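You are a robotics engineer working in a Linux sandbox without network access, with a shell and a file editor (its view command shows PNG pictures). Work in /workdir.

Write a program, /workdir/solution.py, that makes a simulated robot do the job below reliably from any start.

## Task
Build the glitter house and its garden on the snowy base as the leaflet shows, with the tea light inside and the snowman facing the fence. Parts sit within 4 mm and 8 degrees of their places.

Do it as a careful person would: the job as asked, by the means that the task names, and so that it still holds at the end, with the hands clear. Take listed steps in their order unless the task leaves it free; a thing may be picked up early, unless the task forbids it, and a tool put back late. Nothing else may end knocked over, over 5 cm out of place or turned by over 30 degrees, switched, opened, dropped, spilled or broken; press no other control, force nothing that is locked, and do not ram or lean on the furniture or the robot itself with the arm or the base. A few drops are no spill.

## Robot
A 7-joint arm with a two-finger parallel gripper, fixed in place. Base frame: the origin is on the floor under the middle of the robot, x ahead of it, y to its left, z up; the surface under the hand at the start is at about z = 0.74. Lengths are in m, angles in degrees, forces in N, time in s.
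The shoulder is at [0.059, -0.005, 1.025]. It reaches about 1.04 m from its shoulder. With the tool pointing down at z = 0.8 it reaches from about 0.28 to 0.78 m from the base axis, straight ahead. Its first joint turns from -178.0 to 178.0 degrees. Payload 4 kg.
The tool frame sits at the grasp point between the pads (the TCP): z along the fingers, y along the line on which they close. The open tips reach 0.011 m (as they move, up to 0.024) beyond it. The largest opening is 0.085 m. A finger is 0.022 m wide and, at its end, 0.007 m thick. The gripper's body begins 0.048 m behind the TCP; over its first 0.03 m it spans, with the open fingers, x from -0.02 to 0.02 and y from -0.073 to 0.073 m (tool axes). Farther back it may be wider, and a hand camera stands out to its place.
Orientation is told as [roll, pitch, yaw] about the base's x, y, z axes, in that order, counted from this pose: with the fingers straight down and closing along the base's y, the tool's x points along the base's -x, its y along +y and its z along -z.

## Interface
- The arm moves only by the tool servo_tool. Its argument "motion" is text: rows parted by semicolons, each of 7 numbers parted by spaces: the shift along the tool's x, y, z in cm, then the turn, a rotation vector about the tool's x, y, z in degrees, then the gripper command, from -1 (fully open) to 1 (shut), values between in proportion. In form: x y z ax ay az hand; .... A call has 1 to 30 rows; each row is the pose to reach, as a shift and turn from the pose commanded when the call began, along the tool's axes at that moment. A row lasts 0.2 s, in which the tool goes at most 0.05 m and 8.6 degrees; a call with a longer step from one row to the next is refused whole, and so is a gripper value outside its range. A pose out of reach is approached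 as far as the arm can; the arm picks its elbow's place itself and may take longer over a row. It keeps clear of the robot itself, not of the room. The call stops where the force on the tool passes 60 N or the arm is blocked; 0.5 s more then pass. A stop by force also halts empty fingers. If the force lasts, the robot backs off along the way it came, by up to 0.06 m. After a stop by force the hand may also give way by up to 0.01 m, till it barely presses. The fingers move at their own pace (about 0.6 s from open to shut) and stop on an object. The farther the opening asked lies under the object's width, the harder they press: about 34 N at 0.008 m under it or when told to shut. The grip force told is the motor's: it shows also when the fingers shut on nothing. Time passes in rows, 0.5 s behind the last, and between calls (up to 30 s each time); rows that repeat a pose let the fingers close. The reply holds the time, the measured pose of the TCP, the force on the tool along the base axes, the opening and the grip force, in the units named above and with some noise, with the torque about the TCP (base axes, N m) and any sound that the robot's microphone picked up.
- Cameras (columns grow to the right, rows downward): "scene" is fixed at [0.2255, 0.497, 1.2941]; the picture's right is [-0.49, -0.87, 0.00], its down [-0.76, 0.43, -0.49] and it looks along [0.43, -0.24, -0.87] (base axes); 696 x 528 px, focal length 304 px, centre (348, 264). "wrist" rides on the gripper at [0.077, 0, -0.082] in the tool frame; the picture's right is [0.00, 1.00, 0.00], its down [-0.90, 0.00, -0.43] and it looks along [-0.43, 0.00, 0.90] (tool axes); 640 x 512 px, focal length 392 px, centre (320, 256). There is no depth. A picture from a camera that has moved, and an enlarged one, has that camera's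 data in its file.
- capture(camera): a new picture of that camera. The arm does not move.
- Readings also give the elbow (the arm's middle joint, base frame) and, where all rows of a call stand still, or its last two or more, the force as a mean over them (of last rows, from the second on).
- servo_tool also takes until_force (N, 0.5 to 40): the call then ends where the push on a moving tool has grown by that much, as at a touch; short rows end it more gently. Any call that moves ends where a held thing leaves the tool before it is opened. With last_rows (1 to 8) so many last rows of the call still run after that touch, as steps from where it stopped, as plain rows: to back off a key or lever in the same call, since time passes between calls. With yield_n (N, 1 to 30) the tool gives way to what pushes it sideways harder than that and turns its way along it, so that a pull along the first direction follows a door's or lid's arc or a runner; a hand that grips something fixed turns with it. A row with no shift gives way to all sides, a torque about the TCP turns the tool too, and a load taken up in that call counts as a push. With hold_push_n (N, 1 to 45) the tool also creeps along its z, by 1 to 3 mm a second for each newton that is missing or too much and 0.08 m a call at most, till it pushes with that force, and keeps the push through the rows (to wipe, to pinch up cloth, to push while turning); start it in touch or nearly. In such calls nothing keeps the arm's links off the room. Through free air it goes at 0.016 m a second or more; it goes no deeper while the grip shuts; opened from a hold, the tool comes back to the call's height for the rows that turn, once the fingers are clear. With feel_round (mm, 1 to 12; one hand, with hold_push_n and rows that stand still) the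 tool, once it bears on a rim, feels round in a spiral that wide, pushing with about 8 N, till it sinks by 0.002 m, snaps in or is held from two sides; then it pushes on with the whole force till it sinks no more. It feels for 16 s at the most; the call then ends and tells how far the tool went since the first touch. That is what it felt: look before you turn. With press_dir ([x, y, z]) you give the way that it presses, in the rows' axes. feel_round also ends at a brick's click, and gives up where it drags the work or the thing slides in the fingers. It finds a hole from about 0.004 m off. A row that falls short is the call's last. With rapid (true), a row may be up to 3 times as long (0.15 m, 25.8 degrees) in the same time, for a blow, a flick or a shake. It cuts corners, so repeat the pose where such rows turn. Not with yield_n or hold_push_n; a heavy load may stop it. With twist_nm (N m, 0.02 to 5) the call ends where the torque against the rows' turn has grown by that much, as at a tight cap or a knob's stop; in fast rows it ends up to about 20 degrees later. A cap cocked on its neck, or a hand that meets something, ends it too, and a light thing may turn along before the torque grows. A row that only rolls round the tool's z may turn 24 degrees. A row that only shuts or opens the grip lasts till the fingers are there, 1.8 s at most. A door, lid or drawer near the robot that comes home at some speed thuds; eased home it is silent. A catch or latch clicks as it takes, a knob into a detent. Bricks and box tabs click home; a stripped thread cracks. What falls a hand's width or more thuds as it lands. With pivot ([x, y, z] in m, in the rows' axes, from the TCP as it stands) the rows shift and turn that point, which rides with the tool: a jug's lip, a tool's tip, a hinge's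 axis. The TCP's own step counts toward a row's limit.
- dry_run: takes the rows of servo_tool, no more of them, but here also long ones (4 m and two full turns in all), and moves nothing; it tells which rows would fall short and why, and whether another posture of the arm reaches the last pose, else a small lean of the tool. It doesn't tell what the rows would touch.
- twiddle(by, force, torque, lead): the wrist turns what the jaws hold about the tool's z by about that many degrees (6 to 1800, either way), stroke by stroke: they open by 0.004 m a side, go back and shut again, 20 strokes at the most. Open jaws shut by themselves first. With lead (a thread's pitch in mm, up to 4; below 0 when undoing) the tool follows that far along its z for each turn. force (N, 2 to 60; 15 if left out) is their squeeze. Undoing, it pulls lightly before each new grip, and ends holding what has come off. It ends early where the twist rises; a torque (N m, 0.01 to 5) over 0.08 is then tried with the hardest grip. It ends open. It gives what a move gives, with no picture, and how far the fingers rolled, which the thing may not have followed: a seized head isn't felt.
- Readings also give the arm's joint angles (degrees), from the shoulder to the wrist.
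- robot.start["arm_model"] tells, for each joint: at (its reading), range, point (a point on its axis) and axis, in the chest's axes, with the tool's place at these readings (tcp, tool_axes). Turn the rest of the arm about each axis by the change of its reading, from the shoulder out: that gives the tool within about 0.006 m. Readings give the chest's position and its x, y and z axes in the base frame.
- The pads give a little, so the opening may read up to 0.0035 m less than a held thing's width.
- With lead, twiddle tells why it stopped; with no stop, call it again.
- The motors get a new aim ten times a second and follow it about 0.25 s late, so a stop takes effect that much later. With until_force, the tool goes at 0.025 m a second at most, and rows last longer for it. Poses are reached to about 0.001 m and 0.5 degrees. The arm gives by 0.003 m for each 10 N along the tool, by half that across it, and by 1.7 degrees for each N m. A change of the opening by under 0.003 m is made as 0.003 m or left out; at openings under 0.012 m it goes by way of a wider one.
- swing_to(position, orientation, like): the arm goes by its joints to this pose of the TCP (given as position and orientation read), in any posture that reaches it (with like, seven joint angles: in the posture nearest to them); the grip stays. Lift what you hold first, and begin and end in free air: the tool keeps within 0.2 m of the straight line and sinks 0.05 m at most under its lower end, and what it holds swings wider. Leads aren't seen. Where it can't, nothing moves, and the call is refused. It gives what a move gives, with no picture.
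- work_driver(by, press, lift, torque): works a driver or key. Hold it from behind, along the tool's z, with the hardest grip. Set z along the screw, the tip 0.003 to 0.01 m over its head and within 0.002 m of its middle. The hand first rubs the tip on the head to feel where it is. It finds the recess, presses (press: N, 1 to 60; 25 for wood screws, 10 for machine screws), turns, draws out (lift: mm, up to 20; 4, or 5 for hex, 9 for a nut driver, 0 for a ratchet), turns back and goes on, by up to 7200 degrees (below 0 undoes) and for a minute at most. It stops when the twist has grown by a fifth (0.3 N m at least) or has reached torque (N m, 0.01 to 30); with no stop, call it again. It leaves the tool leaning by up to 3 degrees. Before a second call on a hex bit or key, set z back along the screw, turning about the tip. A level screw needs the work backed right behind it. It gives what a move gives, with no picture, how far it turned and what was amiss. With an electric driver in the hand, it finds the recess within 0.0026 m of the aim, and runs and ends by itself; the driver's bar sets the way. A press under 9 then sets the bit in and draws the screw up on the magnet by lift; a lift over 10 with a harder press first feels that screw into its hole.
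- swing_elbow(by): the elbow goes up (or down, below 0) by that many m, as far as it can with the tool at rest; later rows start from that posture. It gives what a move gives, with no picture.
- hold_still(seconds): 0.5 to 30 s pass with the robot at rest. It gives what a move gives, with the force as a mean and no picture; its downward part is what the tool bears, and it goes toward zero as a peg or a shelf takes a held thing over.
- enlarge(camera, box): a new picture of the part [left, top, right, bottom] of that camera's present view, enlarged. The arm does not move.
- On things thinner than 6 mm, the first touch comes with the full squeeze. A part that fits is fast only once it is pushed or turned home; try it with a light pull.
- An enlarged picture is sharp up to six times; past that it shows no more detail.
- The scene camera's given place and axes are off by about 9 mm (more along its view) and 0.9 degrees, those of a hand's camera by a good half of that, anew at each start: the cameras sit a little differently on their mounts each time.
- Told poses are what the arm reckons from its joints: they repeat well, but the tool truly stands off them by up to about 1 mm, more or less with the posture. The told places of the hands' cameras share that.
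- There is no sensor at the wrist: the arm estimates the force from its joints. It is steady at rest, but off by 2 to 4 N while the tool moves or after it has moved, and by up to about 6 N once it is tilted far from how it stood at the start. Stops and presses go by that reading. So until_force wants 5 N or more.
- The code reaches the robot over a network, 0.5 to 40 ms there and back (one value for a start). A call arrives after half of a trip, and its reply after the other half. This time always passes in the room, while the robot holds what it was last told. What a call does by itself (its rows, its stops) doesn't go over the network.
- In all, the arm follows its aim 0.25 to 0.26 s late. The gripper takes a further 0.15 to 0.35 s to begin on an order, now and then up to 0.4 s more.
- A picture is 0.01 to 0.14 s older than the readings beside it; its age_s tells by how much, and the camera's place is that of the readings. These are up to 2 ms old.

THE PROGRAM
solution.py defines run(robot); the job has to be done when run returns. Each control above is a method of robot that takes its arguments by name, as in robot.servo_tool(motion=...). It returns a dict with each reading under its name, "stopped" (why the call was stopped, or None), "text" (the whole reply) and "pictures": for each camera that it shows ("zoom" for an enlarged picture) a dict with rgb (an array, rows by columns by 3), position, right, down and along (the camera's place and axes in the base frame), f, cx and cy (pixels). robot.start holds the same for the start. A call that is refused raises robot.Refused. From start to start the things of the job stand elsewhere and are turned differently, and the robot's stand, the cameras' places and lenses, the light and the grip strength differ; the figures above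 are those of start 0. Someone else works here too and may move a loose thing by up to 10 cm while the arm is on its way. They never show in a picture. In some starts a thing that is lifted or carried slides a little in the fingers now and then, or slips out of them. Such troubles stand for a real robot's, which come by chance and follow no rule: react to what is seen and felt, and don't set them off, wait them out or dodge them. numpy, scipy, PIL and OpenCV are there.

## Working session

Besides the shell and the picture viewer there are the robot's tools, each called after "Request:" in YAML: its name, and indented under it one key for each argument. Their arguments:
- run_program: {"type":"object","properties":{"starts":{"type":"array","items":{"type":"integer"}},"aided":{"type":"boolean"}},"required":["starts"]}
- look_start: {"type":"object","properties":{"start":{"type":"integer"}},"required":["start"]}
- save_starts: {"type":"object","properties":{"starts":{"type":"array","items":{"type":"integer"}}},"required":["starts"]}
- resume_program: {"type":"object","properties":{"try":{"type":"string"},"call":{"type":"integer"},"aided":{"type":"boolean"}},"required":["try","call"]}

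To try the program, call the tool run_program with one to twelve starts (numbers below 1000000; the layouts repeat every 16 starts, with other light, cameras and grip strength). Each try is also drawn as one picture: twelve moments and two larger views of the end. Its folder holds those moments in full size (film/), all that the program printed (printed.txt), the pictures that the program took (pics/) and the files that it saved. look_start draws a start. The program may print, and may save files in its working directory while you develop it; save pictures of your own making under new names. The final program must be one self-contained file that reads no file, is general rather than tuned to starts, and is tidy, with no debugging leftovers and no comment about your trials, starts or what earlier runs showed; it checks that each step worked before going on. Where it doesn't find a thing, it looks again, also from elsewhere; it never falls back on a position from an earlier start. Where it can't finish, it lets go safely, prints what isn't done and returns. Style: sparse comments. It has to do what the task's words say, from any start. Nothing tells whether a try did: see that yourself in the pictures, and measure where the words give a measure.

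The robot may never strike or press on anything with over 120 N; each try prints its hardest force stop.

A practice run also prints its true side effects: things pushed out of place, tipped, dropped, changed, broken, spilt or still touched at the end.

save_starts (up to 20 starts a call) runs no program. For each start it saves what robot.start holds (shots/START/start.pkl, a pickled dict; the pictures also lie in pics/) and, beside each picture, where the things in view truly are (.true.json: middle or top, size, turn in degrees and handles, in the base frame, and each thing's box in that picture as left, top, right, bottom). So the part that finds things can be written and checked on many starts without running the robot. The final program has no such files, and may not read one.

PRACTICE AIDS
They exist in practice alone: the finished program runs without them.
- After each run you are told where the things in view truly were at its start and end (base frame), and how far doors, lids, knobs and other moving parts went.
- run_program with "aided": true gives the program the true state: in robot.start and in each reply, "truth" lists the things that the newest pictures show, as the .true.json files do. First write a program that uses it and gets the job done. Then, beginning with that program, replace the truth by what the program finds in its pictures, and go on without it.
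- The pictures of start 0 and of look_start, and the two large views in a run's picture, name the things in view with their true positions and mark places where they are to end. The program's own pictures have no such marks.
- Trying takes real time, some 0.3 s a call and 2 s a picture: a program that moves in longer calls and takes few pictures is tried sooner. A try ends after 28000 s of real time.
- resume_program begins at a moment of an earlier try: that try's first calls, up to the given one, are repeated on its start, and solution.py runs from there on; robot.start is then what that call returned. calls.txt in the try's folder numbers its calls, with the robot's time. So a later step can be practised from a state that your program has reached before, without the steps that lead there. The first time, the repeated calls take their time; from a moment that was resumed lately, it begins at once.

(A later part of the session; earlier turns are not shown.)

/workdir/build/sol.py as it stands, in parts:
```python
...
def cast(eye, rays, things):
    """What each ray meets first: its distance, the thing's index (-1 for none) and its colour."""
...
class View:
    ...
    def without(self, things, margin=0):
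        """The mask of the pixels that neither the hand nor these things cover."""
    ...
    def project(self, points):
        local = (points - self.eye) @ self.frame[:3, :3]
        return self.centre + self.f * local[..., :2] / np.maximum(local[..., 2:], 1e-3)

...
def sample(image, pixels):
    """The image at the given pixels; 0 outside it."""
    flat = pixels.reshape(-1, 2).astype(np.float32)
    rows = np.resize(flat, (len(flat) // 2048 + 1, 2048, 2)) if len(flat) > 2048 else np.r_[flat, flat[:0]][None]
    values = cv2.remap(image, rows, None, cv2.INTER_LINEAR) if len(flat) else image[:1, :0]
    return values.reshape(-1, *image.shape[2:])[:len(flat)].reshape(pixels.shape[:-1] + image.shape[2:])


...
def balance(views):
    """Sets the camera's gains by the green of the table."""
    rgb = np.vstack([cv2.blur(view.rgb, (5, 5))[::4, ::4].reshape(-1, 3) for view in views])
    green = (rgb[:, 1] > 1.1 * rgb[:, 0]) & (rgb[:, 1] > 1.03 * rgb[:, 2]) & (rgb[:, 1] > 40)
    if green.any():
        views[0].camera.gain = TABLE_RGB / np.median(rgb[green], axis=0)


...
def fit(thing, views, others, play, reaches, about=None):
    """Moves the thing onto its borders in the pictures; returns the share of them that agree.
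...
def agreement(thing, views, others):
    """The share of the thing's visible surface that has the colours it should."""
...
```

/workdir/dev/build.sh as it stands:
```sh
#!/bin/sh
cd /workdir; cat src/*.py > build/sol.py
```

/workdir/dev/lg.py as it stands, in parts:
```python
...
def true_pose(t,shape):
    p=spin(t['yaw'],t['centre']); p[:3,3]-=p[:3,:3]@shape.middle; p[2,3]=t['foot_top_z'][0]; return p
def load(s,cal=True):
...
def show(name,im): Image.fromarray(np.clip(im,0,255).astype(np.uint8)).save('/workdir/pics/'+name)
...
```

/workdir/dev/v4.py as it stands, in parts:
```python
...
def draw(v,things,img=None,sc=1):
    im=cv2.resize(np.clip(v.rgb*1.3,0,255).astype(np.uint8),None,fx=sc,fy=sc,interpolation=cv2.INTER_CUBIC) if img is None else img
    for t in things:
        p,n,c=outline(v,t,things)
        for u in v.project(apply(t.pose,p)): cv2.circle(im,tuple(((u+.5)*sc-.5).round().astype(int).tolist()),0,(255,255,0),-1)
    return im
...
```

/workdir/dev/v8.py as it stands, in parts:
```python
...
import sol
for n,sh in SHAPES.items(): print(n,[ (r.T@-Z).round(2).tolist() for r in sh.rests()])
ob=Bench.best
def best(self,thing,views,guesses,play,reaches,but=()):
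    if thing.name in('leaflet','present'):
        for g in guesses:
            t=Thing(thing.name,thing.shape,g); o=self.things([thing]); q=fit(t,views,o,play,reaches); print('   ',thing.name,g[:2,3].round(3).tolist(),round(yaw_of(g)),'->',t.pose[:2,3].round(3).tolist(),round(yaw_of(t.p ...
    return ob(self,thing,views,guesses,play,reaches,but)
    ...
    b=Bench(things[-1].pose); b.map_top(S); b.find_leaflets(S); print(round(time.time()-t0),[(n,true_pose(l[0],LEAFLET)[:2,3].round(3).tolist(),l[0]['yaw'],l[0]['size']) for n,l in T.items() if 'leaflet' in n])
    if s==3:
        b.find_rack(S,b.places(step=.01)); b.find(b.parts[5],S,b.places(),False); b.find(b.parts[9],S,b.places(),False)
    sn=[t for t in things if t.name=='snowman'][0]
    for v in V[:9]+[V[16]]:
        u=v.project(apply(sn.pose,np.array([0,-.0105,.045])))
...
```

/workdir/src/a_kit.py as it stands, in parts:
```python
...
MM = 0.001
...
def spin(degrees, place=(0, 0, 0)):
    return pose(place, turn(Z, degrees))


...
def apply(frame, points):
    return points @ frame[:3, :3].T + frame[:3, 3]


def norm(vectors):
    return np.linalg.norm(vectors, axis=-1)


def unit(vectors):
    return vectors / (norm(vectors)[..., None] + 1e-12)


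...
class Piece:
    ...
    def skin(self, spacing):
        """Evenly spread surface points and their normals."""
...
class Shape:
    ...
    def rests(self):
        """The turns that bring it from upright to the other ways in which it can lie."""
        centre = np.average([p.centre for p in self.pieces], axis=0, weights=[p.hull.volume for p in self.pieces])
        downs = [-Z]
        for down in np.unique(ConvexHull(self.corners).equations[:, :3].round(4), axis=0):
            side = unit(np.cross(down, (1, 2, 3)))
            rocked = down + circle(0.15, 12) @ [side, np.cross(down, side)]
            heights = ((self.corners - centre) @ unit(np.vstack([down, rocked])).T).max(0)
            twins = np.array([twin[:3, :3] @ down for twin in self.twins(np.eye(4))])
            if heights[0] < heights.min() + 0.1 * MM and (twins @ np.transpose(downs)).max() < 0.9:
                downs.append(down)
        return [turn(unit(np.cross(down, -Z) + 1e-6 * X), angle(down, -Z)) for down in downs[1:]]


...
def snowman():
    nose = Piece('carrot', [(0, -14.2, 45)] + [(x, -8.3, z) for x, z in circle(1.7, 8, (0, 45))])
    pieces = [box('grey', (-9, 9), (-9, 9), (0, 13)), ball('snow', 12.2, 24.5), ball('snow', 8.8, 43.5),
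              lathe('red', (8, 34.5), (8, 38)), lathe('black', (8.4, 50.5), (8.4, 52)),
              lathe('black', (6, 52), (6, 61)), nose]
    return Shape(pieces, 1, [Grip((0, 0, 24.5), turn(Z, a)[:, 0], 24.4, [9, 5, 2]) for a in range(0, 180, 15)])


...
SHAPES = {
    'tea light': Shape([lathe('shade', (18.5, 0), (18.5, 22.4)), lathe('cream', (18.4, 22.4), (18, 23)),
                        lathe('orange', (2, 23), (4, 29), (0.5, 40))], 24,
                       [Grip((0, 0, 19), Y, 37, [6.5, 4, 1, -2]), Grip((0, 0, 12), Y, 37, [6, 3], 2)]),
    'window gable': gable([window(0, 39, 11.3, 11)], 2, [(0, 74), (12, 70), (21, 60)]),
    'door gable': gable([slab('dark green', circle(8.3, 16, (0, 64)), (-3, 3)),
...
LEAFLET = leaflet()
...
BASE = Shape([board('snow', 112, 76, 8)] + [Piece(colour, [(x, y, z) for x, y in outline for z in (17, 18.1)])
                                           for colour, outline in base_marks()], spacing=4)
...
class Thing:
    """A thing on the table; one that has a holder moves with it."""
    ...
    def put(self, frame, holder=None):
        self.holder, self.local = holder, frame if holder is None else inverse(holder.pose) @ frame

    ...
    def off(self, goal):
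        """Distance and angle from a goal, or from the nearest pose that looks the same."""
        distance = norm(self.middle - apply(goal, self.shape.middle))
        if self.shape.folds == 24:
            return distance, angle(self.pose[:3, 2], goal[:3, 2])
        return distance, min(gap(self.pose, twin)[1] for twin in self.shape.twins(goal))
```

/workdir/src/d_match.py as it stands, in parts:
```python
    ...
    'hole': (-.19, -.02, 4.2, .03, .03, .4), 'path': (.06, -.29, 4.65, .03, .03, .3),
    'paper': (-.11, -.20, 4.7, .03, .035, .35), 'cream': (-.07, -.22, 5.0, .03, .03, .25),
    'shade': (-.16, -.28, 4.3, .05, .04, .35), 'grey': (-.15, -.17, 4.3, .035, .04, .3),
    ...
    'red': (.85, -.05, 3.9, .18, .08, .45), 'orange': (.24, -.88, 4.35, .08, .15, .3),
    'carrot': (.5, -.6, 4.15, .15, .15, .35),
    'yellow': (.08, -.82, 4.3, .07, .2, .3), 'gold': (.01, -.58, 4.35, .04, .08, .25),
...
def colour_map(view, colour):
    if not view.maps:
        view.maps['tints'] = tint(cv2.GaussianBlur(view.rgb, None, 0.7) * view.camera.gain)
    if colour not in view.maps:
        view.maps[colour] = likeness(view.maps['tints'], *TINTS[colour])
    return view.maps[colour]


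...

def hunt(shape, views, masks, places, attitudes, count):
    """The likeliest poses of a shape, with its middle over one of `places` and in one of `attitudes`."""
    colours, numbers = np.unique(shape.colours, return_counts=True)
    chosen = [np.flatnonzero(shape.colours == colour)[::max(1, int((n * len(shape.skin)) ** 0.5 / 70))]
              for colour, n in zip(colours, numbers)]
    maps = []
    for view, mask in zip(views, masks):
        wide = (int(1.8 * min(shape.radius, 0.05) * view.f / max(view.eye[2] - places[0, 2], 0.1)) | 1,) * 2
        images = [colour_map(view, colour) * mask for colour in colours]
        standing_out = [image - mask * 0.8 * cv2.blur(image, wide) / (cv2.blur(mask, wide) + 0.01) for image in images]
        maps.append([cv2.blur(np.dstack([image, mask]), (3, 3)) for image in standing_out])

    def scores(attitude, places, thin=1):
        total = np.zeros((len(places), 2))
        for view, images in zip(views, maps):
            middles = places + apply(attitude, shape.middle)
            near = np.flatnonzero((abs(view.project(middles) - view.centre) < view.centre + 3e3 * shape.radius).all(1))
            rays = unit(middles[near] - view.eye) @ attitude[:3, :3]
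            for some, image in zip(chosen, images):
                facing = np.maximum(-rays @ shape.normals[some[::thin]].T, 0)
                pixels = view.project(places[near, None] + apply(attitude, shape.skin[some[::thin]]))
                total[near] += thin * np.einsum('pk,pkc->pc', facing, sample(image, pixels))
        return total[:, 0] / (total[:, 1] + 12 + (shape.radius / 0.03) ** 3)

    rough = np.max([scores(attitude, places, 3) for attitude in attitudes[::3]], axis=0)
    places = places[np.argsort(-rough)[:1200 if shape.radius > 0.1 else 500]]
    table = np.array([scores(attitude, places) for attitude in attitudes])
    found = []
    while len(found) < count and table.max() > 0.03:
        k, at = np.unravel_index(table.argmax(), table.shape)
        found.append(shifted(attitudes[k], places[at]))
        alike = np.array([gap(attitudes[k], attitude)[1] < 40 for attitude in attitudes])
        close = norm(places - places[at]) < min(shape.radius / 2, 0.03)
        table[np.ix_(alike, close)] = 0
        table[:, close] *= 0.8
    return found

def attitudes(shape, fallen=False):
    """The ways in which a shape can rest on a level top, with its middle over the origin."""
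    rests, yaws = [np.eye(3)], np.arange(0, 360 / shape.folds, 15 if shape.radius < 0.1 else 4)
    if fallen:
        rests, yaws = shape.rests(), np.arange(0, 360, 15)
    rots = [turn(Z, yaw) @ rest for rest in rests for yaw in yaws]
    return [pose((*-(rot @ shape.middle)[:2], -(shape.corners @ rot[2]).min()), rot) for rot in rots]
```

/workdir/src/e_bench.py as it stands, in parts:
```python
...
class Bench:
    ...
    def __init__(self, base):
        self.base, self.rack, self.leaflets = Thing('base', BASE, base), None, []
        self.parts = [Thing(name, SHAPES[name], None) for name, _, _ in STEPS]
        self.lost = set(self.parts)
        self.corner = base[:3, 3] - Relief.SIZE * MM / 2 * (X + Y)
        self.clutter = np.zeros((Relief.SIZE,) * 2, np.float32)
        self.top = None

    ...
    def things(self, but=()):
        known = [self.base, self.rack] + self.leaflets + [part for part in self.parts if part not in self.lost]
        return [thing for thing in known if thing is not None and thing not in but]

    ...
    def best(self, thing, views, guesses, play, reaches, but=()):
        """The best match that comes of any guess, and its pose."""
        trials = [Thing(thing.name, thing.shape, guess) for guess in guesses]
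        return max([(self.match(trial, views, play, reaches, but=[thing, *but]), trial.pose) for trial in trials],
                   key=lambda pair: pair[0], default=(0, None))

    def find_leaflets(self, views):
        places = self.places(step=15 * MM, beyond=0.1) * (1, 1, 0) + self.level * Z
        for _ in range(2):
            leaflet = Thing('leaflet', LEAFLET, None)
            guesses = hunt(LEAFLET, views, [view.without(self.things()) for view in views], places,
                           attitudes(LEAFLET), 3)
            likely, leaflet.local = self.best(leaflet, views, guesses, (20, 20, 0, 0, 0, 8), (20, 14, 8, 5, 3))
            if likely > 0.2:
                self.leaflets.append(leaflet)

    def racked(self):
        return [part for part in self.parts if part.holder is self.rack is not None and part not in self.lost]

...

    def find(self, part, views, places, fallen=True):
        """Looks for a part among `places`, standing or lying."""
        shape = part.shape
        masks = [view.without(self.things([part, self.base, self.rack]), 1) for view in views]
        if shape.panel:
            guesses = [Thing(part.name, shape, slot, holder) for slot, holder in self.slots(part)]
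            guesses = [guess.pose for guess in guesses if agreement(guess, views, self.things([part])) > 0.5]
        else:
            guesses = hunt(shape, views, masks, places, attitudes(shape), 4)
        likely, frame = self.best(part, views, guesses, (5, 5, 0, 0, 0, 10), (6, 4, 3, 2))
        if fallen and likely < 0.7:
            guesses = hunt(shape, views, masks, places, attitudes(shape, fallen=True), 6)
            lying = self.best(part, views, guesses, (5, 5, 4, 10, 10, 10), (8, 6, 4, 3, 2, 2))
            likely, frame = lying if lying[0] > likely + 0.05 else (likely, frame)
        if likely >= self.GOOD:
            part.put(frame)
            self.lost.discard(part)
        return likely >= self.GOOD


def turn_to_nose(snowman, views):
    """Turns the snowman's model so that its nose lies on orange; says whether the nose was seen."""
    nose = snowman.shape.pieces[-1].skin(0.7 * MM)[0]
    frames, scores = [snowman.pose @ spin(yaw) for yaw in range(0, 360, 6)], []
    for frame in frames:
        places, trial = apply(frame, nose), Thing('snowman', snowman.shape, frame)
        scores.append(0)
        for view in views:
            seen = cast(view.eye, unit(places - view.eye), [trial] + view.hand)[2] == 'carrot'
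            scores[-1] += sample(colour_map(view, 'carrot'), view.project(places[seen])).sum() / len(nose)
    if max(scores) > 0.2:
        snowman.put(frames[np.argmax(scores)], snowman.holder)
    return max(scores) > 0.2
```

View /workdir/pics/a.png

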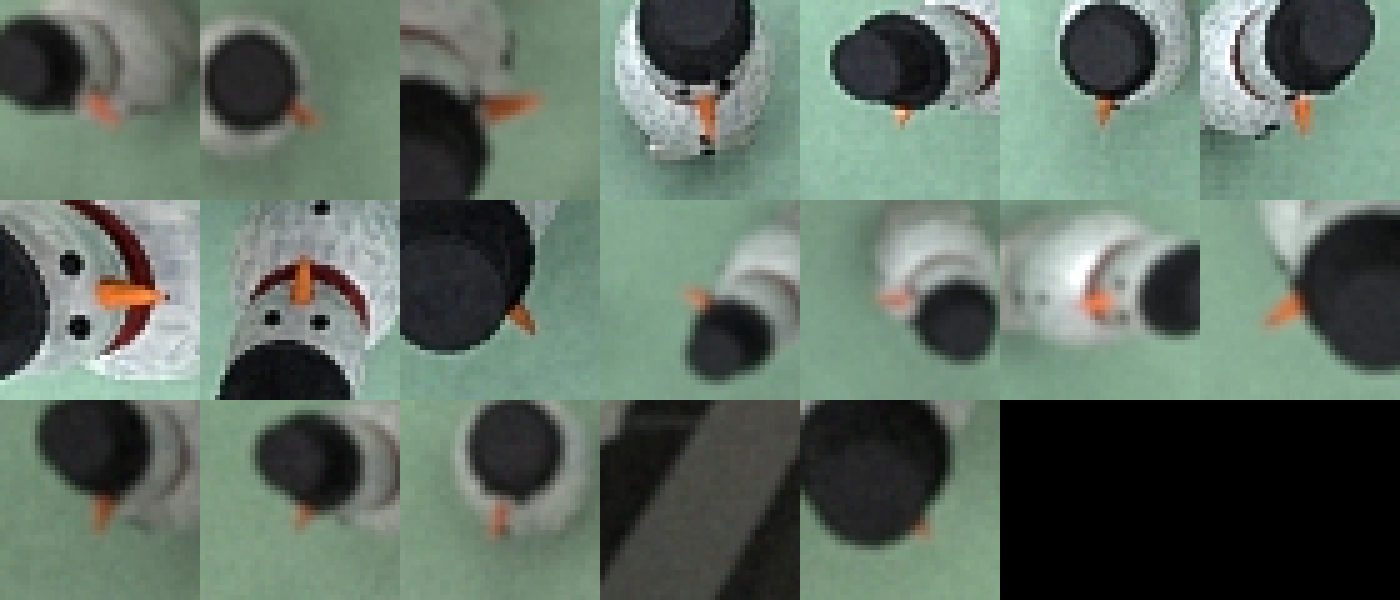

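```bash
cd /workdir; python3 - <<'E'
p='/workdir/src/a_kit.py'; s=open(p).read()
s=s.replace("""            if heights[0] < heights.min() + 0.1 * MM and (twins @ np.transpose(downs)).max() < 0.9:
""","""            steady = heights[0] < (5 * MM if self.panel else heights.min() + 0.1 * MM)
            if steady and (twins @ np.transpose(downs)).max() < 0.85:
""")
open(p,'w').write(s)
p='/workdir/src/d_match.py'; s=open(p).read()
s=s.replace("table.max() > 0.03","table.max() > 0").replace("'carrot': (.5, -.6, 4.15, .15, .15, .35),","'carrot': (.42, -.55, 4.15, .15, .18, .35),")
open(p,'w').write(s)
p='/workdir/src/e_bench.py'; s=open(p).read()
a=s.index("def turn_to_nose")
s=s[:a]+'''def turn_to_nose(snowman, views):
    """Turns the snowman's model so that its nose lies on orange; says whether the nose was seen."""
    nose = snowman.shape.pieces[-1].skin(0.7 * MM)[0]
    frames = [snowman.pose @ spin(yaw) for yaw in range(0, 360, 6)]
    scores = np.zeros(len(frames))
    for view in views:
        for k, frame in enumerate(frames):
            places = apply(frame, nose)
            seen = cast(view.eye, unit(places - view.eye), [Thing('', snowman.shape, frame)] + view.hand)[2] == 'carrot'
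            red, green, blue = (sample(view.rgb, view.project(places[seen])) * view.camera.gain * (1.12, 1, 1.1)).T
            scores[k] += np.clip(np.minimum((red - green) / 15, (green - blue) / 20), 0, 1).sum() / len(nose)
    if scores.max() > 0.15:
        snowman.put(frames[scores.argmax()], snowman.holder)
    return scores.max() > 0.15
'''
s=s.replace('''    def find(self, part, views, places, fallen=True):
        """Looks for a part among `places`, standing or lying."""''','''    def find(self, part, views, places, fallen=True, least=GOOD):
        """Looks for a part among `places`, standing or lying."""''').replace('''        if likely >= self.GOOD:
            part.put(frame)
            self.lost.discard(part)
        return likely >= self.GOOD''','''        if likely >= least:
            part.put(frame)
            self.lost.discard(part)
        return likely >= least''')
open(p,'w').write(s)
p='/workdir/dev/v8.py'; s=open(p).read()
a=s.index("    for v in V[:9]+[V[16]]")
s=s[:a]+"""    p0=sn.pose
    for vs in [V[:9],[V[16]]]:
        sn.put(p0@spin(33)); print(turn_to_nose(sn,vs),round(sn.off(p0)[1]),end=' | ')
    print()
"""
s=s.replace("for n,sh in SHAPES.items(): print","for n,sh in []: print")
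open(p,'w').write(s)
E
dev/build.sh; cd dev; python3 v8.py
```

```text
    leaflet [0.451, 0.436] -72 -> [0.447, 0.439] -73 0.05 0.39
    leaflet [0.43, 0.417] -60 -> [0.443, 0.404] -54 0.07 0.36
    leaflet [0.358, 0.472] -56 -> [0.376, 0.443] -46 0.05 0.34
    leaflet [0.451, 0.436] -72 -> [0.447, 0.439] -73 0.05 0.39
    leaflet [0.43, 0.417] -60 -> [0.443, 0.404] -54 0.07 0.36
    leaflet [0.358, 0.472] -56 -> [0.376, 0.443] -46 0.05 0.34
12 [('glitter house leaflet', [0.615, 0.466], -42.0, [0.42, 0.193, 0.265])]
    present [0.86, 0.27] 60 -> [0.858, 0.268] 50 0.6 0.5
    present [0.584, 0.002] 0 -> [0.588, 0.003] 0 0.17 0.27
    present [0.572, 0.002] 45 -> [0.571, -0.003] 41 0.12 0.28
    present [0.448, 0.566] 30 -> [0.449, 0.564] 42 0.07 0.24
True 9 | True 3 | 
    leaflet [0.354, 0.576] -68 -> [0.373, 0.559] -63 0.05 0.34
    leaflet [0.427, 0.522] -72 -> [0.434, 0.535] -72 0.1 0.36
    leaflet [0.402, 0.509] -64 -> [0.406, 0.508] -65 0.05 0.33
    leaflet [0.354, 0.576] -68 -> [0.373, 0.559] -63 0.05 0.34
    leaflet [0.427, 0.522] -72 -> [0.434, 0.535] -72 0.1 0.36
    leaflet [0.402, 0.509] -64 -> [0.406, 0.508] -65 0.05 0.33
11 [('glitter house leaflet', [0.599, 0.557], -45.0, [0.42, 0.193, 0.265])]
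True 3 | True 3 | 
    leaflet [0.575, 0.241] -104 -> [0.581, 0.259] -110 0.02 0.31
    leaflet [0.594, 0.194] -112 -> [0.593, 0.189] -113 0.03 0.31
    leaflet [0.592, 0.217] -108 -> [0.583, 0.208] -108 0.03 0.3
    leaflet [0.575, 0.241] -104 -> [0.581, 0.259] -110 0.02 0.31
    leaflet [0.594, 0.194] -112 -> [0.593, 0.189] -113 0.03 0.31
    leaflet [0.592, 0.217] -108 -> [0.583, 0.208] -108 0.03 0.3
11 [('glitter house leaflet', [0.758, 0.145], -91.0, [0.42, 0.193, 0.265])]
True 3 | True 3 | 
    leaflet [0.227, 0.548] -48 -> [0.243, 0.563] -48 0.04 0.32
    leaflet [0.249, 0.544] -56 -> [0.265, 0.56] -59 0.02 0.32
    leaflet [0.197, 0.615] -64 -> [0.218, 0.615] -64 0.05 0.32
    leaflet [0.227, 0.548] -48 -> [0.243, 0.563] -48 0.04 0.32
    leaflet [0.249, 0.544] -56 -> [0.265, 0.56] -59 0.02 0.32
    leaflet [0.197, 0.615] -64 -> [0.218, 0.615] -64 0.05 0.32
12 [('glitter house leaflet', [0.43, 0.635], -42.0, [0.42, 0.193, 0.265])]
True 3 | False 33 | 
```

```bash
cd /workdir; python3 - <<'E'
p='/workdir/src/d_match.py'; s=open(p).read()
s=s.replace("""        maps.append([cv2.blur(np.dstack([image, mask]), (3, 3)) for image in standing_out])""","""        bare = (0.05 + 0.3 * colour_map(view, 'table')) * mask
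        maps.append([cv2.blur(np.dstack([image - bare, mask]), (3, 3)) for image in standing_out])""")
open(p,'w').write(s)
p='/workdir/src/e_bench.py'; s=open(p).read()
s=s.replace("[view.without(self.things()) for view in views], places,\n                           attitudes(LEAFLET), 3)","[view.without(self.leaflets) for view in views], places,\n                           attitudes(LEAFLET), 3)")
open(p,'w').write(s)
p='/workdir/dev/v8.py'; s=open(p).read()
a=s.index("    if s==3:")
s=s[:a]+"""    L=true_pose(T['glitter house leaflet'][0],LEAFLET); v=V[2]; u=v.project(apply(L,LEAFLET.skin)); u=u[sample(v.free,u)>.99]
    print(np.percentile(sample(colour_map(v,'table')*0+v.maps['tints'][...,0],u),[20,50,80]).round(2).tolist(),np.percentile(sample(v.maps['tints'],u)[:,1:],[20,50,80],axis=0).T.round(2).tolist())
"""
open(p,'w').write(s)
E
dev/build.sh; cd dev; python3 v8.py | cut -c1-150
```

```text
    leaflet [0.486, 0.386] -48 -> [0.485, 0.384] -49 0.1 0.37
    leaflet [0.471, 0.438] -64 -> [0.489, 0.429] -56 0.14 0.41
    leaflet [0.358, 0.472] -56 -> [0.376, 0.443] -46 0.05 0.34
    leaflet [0.486, 0.386] -48 -> [0.485, 0.384] -49 0.1 0.37
    leaflet [0.471, 0.438] -64 -> [0.489, 0.429] -56 0.14 0.41
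    leaflet [0.358, 0.472] -56 -> [0.376, 0.443] -46 0.05 0.34
11 [('glitter house leaflet', [0.615, 0.466], -42.0, [0.42, 0.193, 0.265])]
[-0.1, -0.09, -0.08] [[-0.16, -0.15, -0.15], [4.76, 4.97, 5.07]]
    leaflet [0.354, 0.576] -68 -> [0.373, 0.559] -63 0.05 0.34
    leaflet [0.427, 0.522] -72 -> [0.434, 0.535] -72 0.1 0.36
    leaflet [0.598, 0.636] 124 -> [0.604, 0.639] 124 0.1 0.7
    leaflet [0.354, 0.576] -68 -> [0.373, 0.559] -63 0.05 0.34
    leaflet [0.427, 0.522] -72 -> [0.434, 0.535] -72 0.1 0.36
    leaflet [0.598, 0.636] 124 -> [0.604, 0.639] 124 0.1 0.7
11 [('glitter house leaflet', [0.599, 0.557], -45.0, [0.42, 0.193, 0.265])]
[-0.11, -0.1, -0.09] [[-0.17, -0.16, -0.15], [4.55, 4.94, 5.04]]
    leaflet [0.612, 0.245] -116 -> [0.62, 0.258] -119 0.04 0.35
    leaflet [0.573, 0.302] -96 -> [0.586, 0.295] -89 0.07 0.34
    leaflet [0.594, 0.194] -112 -> [0.593, 0.189] -113 0.03 0.31
    leaflet [0.612, 0.245] -116 -> [0.62, 0.258] -119 0.04 0.35
    leaflet [0.573, 0.302] -96 -> [0.586, 0.295] -89 0.07 0.34
    leaflet [0.594, 0.194] -112 -> [0.593, 0.189] -113 0.03 0.31
11 [('glitter house leaflet', [0.758, 0.145], -91.0, [0.42, 0.193, 0.265])]
[-0.11, -0.09, -0.09] [[-0.16, -0.16, -0.15], [4.66, 4.88, 5.02]]
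    leaflet [0.197, 0.615] -64 -> [0.218, 0.615] -64 0.05 0.32
    leaflet [0.219, 0.574] -56 -> [0.225, 0.573] -54 0.03 0.31
    leaflet [0.144, 0.634] -56 -> [0.145, 0.665] -57 0.07 0.28
    leaflet [0.197, 0.615] -64 -> [0.218, 0.615] -64 0.05 0.32
    leaflet [0.219, 0.574] -56 -> [0.225, 0.573] -54 0.03 0.31
    leaflet [0.144, 0.634] -56 -> [0.145, 0.665] -57 0.07 0.28
11 [('glitter house leaflet', [0.43, 0.635], -42.0, [0.42, 0.193, 0.265])]
[-0.1, -0.09, -0.08] [[-0.16, -0.15, -0.15], [4.64, 4.89, 4.97]]
```

```bash
cd /workdir; sed -i "s/'paper': (-.11, -.20, 4.7, .03, .035, .35)/'paper': (-.095, -.16, 4.8, .02, .02, .35)/; s/1.8 \* min(shape.radius, 0.05) \* view.f/1.8 * shape.radius * view.f/" src/d_match.py; dev/build.sh; cd dev; python3 v8.py | cut -c1-150 | grep -v '^\[-'
```

```text
    leaflet [0.471, 0.438] -64 -> [0.469, 0.428] -63 0.05 0.37
    leaflet [0.486, 0.386] -48 -> [0.486, 0.383] -49 0.08 0.34
    leaflet [0.407, 0.466] -52 -> [0.422, 0.45] -46 0.07 0.34
    leaflet [0.471, 0.438] -64 -> [0.469, 0.428] -63 0.05 0.37
    leaflet [0.486, 0.386] -48 -> [0.486, 0.383] -49 0.08 0.34
    leaflet [0.407, 0.466] -52 -> [0.422, 0.45] -46 0.07 0.34
12 [('glitter house leaflet', [0.615, 0.466], -42.0, [0.42, 0.193, 0.265])]
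    leaflet [0.435, 0.504] -60 -> [0.427, 0.507] -65 0.02 0.3
    leaflet [0.354, 0.576] -68 -> [0.373, 0.557] -62 0.04 0.3
    leaflet [0.402, 0.554] -64 -> [0.43, 0.552] -59 0.1 0.33
    leaflet [0.435, 0.504] -60 -> [0.427, 0.507] -65 0.02 0.3
    leaflet [0.354, 0.576] -68 -> [0.373, 0.557] -62 0.04 0.3
    leaflet [0.402, 0.554] -64 -> [0.43, 0.552] -59 0.1 0.33
11 [('glitter house leaflet', [0.599, 0.557], -45.0, [0.42, 0.193, 0.265])]
    leaflet [0.573, 0.287] -96 -> [0.598, 0.297] -98 0.11 0.29
    leaflet [0.592, 0.247] -108 -> [0.598, 0.257] -114 0.01 0.29
    leaflet [0.607, 0.307] -108 -> [0.615, 0.296] -101 0.09 0.31
    leaflet [0.573, 0.287] -96 -> [0.598, 0.297] -98 0.11 0.29
    leaflet [0.592, 0.247] -108 -> [0.598, 0.257] -114 0.01 0.29
    leaflet [0.607, 0.307] -108 -> [0.615, 0.296] -101 0.09 0.31
11 [('glitter house leaflet', [0.758, 0.145], -91.0, [0.42, 0.193, 0.265])]
    leaflet [0.212, 0.615] -64 -> [0.231, 0.599] -57 0.07 0.28
    leaflet [0.287, 0.585] -64 -> [0.298, 0.594] -64 0.05 0.32
    leaflet [0.219, 0.574] -56 -> [0.23, 0.571] -53 0.03 0.26
    leaflet [0.212, 0.615] -64 -> [0.231, 0.599] -57 0.07 0.28
    leaflet [0.287, 0.585] -64 -> [0.298, 0.594] -64 0.05 0.32
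    leaflet [0.219, 0.574] -56 -> [0.23, 0.571] -53 0.03 0.26
12 [('glitter house leaflet', [0.43, 0.635], -42.0, [0.42, 0.193, 0.265])]
```

```bash
cd /workdir; sed -i "s/def hunt(shape, views, masks, places, attitudes, count):/def hunt(shape, views, masks, places, attitudes, count, demand=0.05):/; s/bare = (0.05 + 0.3/bare = (demand + 0.3/" src/d_match.py; sed -i "s/attitudes(LEAFLET), 3)/attitudes(LEAFLET), 3, demand=0.3)/" src/e_bench.py; dev/build.sh; cd dev; python3 v8.py | cut -c1-150 | grep -v '^\[-'
```

```text
    leaflet [0.471, 0.438] -64 -> [0.469, 0.428] -63 0.05 0.37
    leaflet [0.426, 0.498] -64 -> [0.44, 0.488] -61 0.07 0.4
    leaflet [0.486, 0.386] -48 -> [0.486, 0.383] -49 0.08 0.34
    leaflet [0.471, 0.438] -64 -> [0.469, 0.428] -63 0.05 0.37
    leaflet [0.426, 0.498] -64 -> [0.44, 0.488] -61 0.07 0.4
    leaflet [0.486, 0.386] -48 -> [0.486, 0.383] -49 0.08 0.34
11 [('glitter house leaflet', [0.615, 0.466], -42.0, [0.42, 0.193, 0.265])]
    leaflet [0.435, 0.504] -60 -> [0.427, 0.507] -65 0.02 0.3
    leaflet [0.624, 0.626] 128 -> [0.627, 0.633] 126 0.07 0.79
    leaflet [0.402, 0.554] -64 -> [0.43, 0.552] -59 0.1 0.33
    leaflet [0.435, 0.504] -60 -> [0.427, 0.507] -65 0.02 0.3
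    leaflet [0.624, 0.626] 128 -> [0.627, 0.633] 126 0.07 0.79
    leaflet [0.402, 0.554] -64 -> [0.43, 0.552] -59 0.1 0.33
10 [('glitter house leaflet', [0.599, 0.557], -45.0, [0.42, 0.193, 0.265])]
    leaflet [0.619, 0.204] -100 -> [0.621, 0.209] -103 0.03 0.3
    leaflet [0.885, 0.192] 84 -> [0.897, 0.193] 80 0.05 0.86
    leaflet [0.885, 0.154] 88 -> [0.888, 0.164] 82 0.08 0.87
    leaflet [0.619, 0.204] -100 -> [0.621, 0.209] -103 0.03 0.3
    leaflet [0.885, 0.192] 84 -> [0.897, 0.193] 80 0.05 0.86
    leaflet [0.885, 0.154] 88 -> [0.888, 0.164] 82 0.08 0.87
11 [('glitter house leaflet', [0.758, 0.145], -91.0, [0.42, 0.193, 0.265])]
    leaflet [0.302, 0.548] -48 -> [0.318, 0.544] -41 0.06 0.3
    leaflet [0.531, 0.727] 136 -> [0.523, 0.715] 138 0.04 0.85
    leaflet [0.253, 0.583] -52 -> [0.274, 0.596] -51 0.09 0.3
    leaflet [0.302, 0.548] -48 -> [0.318, 0.544] -41 0.06 0.3
    leaflet [0.531, 0.727] 136 -> [0.523, 0.715] 138 0.04 0.85
    leaflet [0.253, 0.583] -52 -> [0.274, 0.596] -51 0.09 0.3
12 [('glitter house leaflet', [0.43, 0.635], -42.0, [0.42, 0.193, 0.265])]
```

```bash
cd /workdir; cat > dev/v9.py <<'E'
from v4 import *
V,tags,things,T=load(3); S=V[:9]; balance(S)
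L=true_pose(T['glitter house leaflet'][0],LEAFLET)
for P in (L,spin(-64,(.471,.438,.74))):
    print([round(float(agreement(Thing('l',LEAFLET,P),[v],[])),2) for v in S])
    print([int((sample(v.free,v.project(apply(P,LEAFLET.skin)))>0).sum()) for v in S],[v.project(apply(P,LEAFLET.middle)).round().tolist() for v in S])
E
cd dev; python3 v9.py
```

```text
[0.87, 0.87, 0.9, 0.89, 0.91, 0.0, 0.83, 0.83, 0.81]
[1021, 109, 879, 824, 123, 0, 811, 335, 451] [[451.0, 554.0], [-126.0, 554.0], [238.0, 579.0], [584.0, 497.0], [974.0, 273.0], [1438.0, -149.0], [434.0, 598.0], [1065.0, 250.0], [197.0, -369.0]]
[0.4, 0.27, 0.42, 0.43, 0.26, 0.0, 0.45, 0.28, 0.24]
[1782, 477, 1752, 1498, 347, 0, 976, 978, 1463] [[431.0, 391.0], [-76.0, 443.0], [259.0, 454.0], [581.0, 356.0], [935.0, 107.0], [1343.0, -349.0], [462.0, 522.0], [611.0, 205.0], [177.0, 85.0]]
```

```bash
cd /workdir; python3 - <<'E'
p='/workdir/src/d_match.py'; s=open(p).read()
s=s.replace('''def hunt(''','''def scatter(shape, colour, count):
    """Indices of surface points of one colour, each as far as can be from those before it."""
    indices = np.flatnonzero(shape.colours == colour)
    points = np.c_[shape.skin, shape.normals * shape.radius / 4][indices]
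    chosen, distance = [], np.full(len(points), np.inf)
    for _ in range(int(count * (len(points) / len(shape.skin)) ** 0.5) + 1):
        chosen.append(distance.argmax())
        distance = np.minimum(distance, norm(points - points[chosen[-1]]))
    return indices[chosen]


def hunt(''')
a=s.index("    colours, numbers = np.unique"); b=s.index("    maps = []")
s=s[:a]+"""    colours = np.unique(shape.colours)
    chosen = [scatter(shape, colour, 70) for colour in colours]
"""+s[b:]
s=s.replace("""                facing = np.maximum(-rays @ shape.normals[some[::thin]].T, 0)
                pixels = view.project(places[near, None] + apply(attitude, shape.skin[some[::thin]]))
""","""                some = some[:len(some) // thin + 1]
                facing = np.maximum(-rays @ shape.normals[some].T, 0)
                pixels = view.project(places[near, None] + apply(attitude, shape.skin[some]))
""")
open(p,'w').write(s)
E
dev/build.sh; cd dev; python3 v8.py | cut -c1-150 | grep -v '^\[-'
```

```text
    leaflet [0.626, 0.471] -44 -> [0.619, 0.469] -42 0.63 0.87
    leaflet [0.656, 0.441] -44 -> [0.653, 0.436] -42 0.47 0.84
    leaflet [0.587, 0.541] -52 -> [0.577, 0.553] -54 0.15 0.79
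    leaflet [0.626, 0.471] -44 -> [0.621, 0.463] -42 0.68 0.87
    leaflet [0.583, 0.562] -56 -> [0.584, 0.587] -66 0.11 0.77
    leaflet [0.753, 0.41] -28 -> [0.756, 0.413] -27 0.29 0.78
12 [('glitter house leaflet', [0.615, 0.466], -42.0, [0.42, 0.193, 0.265])]
    leaflet [0.612, 0.577] -48 -> [0.602, 0.563] -45 0.52 0.87
    leaflet [0.661, 0.512] -44 -> [0.645, 0.515] -45 0.55 0.82
    leaflet [0.627, 0.547] -48 -> [0.622, 0.539] -45 0.53 0.85
    leaflet [0.621, 0.568] -40 -> [0.608, 0.571] -41 0.56 0.87
    leaflet [0.631, 0.542] -44 -> [0.584, 0.5] -68 0.07 0.46
    leaflet [0.587, 0.635] -32 -> [0.543, 0.622] -45 0.09 0.42
12 [('glitter house leaflet', [0.599, 0.557], -45.0, [0.42, 0.193, 0.265])]
    leaflet [0.767, 0.086] -92 -> [0.758, 0.082] -91 0.45 0.79
    leaflet [0.767, 0.146] -92 -> [0.761, 0.144] -91 0.59 0.87
    leaflet [0.767, 0.191] -92 -> [0.76, 0.191] -91 0.62 0.84
    leaflet [0.972, -0.29] -164 -> [0.968, -0.306] -180 0.29 0.85
    leaflet [0.927, -0.258] -132 -> [0.918, -0.271] -128 0.04 0.76
    leaflet [0.767, 0.146] -92 -> [0.768, 0.142] -94 0.82 0.91
12 [('glitter house leaflet', [0.758, 0.145], -91.0, [0.42, 0.193, 0.265])]
    leaflet [0.427, 0.648] -44 -> [0.43, 0.642] -42 0.51 0.88
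    leaflet [0.472, 0.603] -44 -> [0.477, 0.598] -42 0.57 0.81
    leaflet [0.448, 0.673] -52 -> [0.451, 0.657] -51 0.24 0.84
    leaflet [0.442, 0.633] -44 -> [0.44, 0.653] -38 0.77 0.89
    leaflet [0.382, 0.693] -44 -> [0.389, 0.678] -42 0.58 0.8
    leaflet [0.82, 0.469] -76 -> [0.823, 0.469] -78 0.05 0.59
12 [('glitter house leaflet', [0.43, 0.635], -42.0, [0.42, 0.193, 0.265])]
```

```bash
cd /workdir; python3 - <<'E'
p='/workdir/src/e_bench.py'; s=open(p).read()
a=s.index("    def find_leaflets"); b=s.index("    def racked")
s=s[:a]+'''    def find_leaflet(self, views):
        """Finds the leaflet that stands behind the base; without it, it counts as clutter."""
        places = self.places(half=0.36, step=12 * MM, beyond=0.1) * (1, 1, 0) + self.level * Z
        guesses = hunt(LEAFLET, views, [view.free for view in views], places, attitudes(LEAFLET), 4, demand=0.3)
        leaflet = Thing('leaflet', LEAFLET, None)
        likely, leaflet.local = self.best(leaflet, views, guesses, (50, 50, 0, 0, 0, 8), (20, 50, 30, 14, 8, 5, 3))
        self.leaflet = leaflet if likely > 0.25 else None

'''+s[b:]
s=s.replace("self.base, self.rack, self.leaflets = Thing('base', BASE, base), None, []","self.base, self.rack, self.leaflet = Thing('base', BASE, base), None, None").replace("[self.base, self.rack] + self.leaflets + [","[self.base, self.rack, self.leaflet] + [")
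open(p,'w').write(s)
p='/workdir/dev/v8.py'; s=open(p).read()
s=s.replace("find_leaflets","find_leaflet").replace("q=fit(t,views,o,play,reaches)","q=fit(t,views,o,play,reaches)")
open(p,'w').write(s)
E
dev/build.sh; cd dev; python3 v8.py | cut -c1-150 | grep -v '^\[-'
```

```text
    leaflet [0.619, 0.482] -44 -> [0.619, 0.469] -42 0.63 0.87
    leaflet [0.643, 0.446] -44 -> [0.619, 0.469] -42 0.63 0.87
    leaflet [0.667, 0.422] -44 -> [0.665, 0.424] -42 0.48 0.84
    leaflet [0.586, 0.54] -52 -> [0.557, 0.521] -42 0.47 0.77
7 [('glitter house leaflet', [0.615, 0.466], -42.0, [0.42, 0.193, 0.265])]
    leaflet [0.615, 0.577] -44 -> [0.602, 0.563] -45 0.52 0.87
    leaflet [0.651, 0.517] -44 -> [0.645, 0.515] -45 0.55 0.82
    leaflet [0.623, 0.546] -48 -> [0.602, 0.563] -45 0.52 0.87
    leaflet [0.555, 0.613] -44 -> [0.542, 0.618] -45 0.43 0.76
8 [('glitter house leaflet', [0.599, 0.557], -45.0, [0.42, 0.193, 0.265])]
    leaflet [0.763, 0.202] -92 -> [0.759, 0.181] -91 0.57 0.86
    leaflet [0.763, 0.094] -92 -> [0.758, 0.082] -91 0.45 0.79
    leaflet [0.763, 0.25] -92 -> [0.761, 0.255] -91 0.46 0.81
    leaflet [0.763, 0.142] -92 -> [0.761, 0.144] -91 0.59 0.87
8 [('glitter house leaflet', [0.758, 0.145], -91.0, [0.42, 0.193, 0.265])]
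    leaflet [0.44, 0.643] -40 -> [0.43, 0.642] -42 0.51 0.88
    leaflet [0.483, 0.599] -44 -> [0.477, 0.598] -42 0.58 0.81
    leaflet [0.531, 0.551] -44 -> [0.503, 0.573] -42 0.46 0.79
    leaflet [0.363, 0.707] -44 -> [0.37, 0.695] -42 0.47 0.79
9 [('glitter house leaflet', [0.43, 0.635], -42.0, [0.42, 0.193, 0.265])]
```

```bash
cd /workdir; cat > dev/v9.py <<'E'
from v4 import *
V,tags,things,T=load(9); S=V[:9]; balance(S)
L=Thing('l',LEAFLET,true_pose(T['glitter house leaflet'][0],LEAFLET))
ims=[draw(S[k],[L]) for k in (1,2,3,4)]
show('a.png',cv2.resize(np.vstack([np.hstack(ims[:2]),np.hstack(ims[2:])]),None,fx=.8,fy=.8,interpolation=cv2.INTER_AREA))
E
cd dev; python3 v9.py
```

```text
(no output)
```

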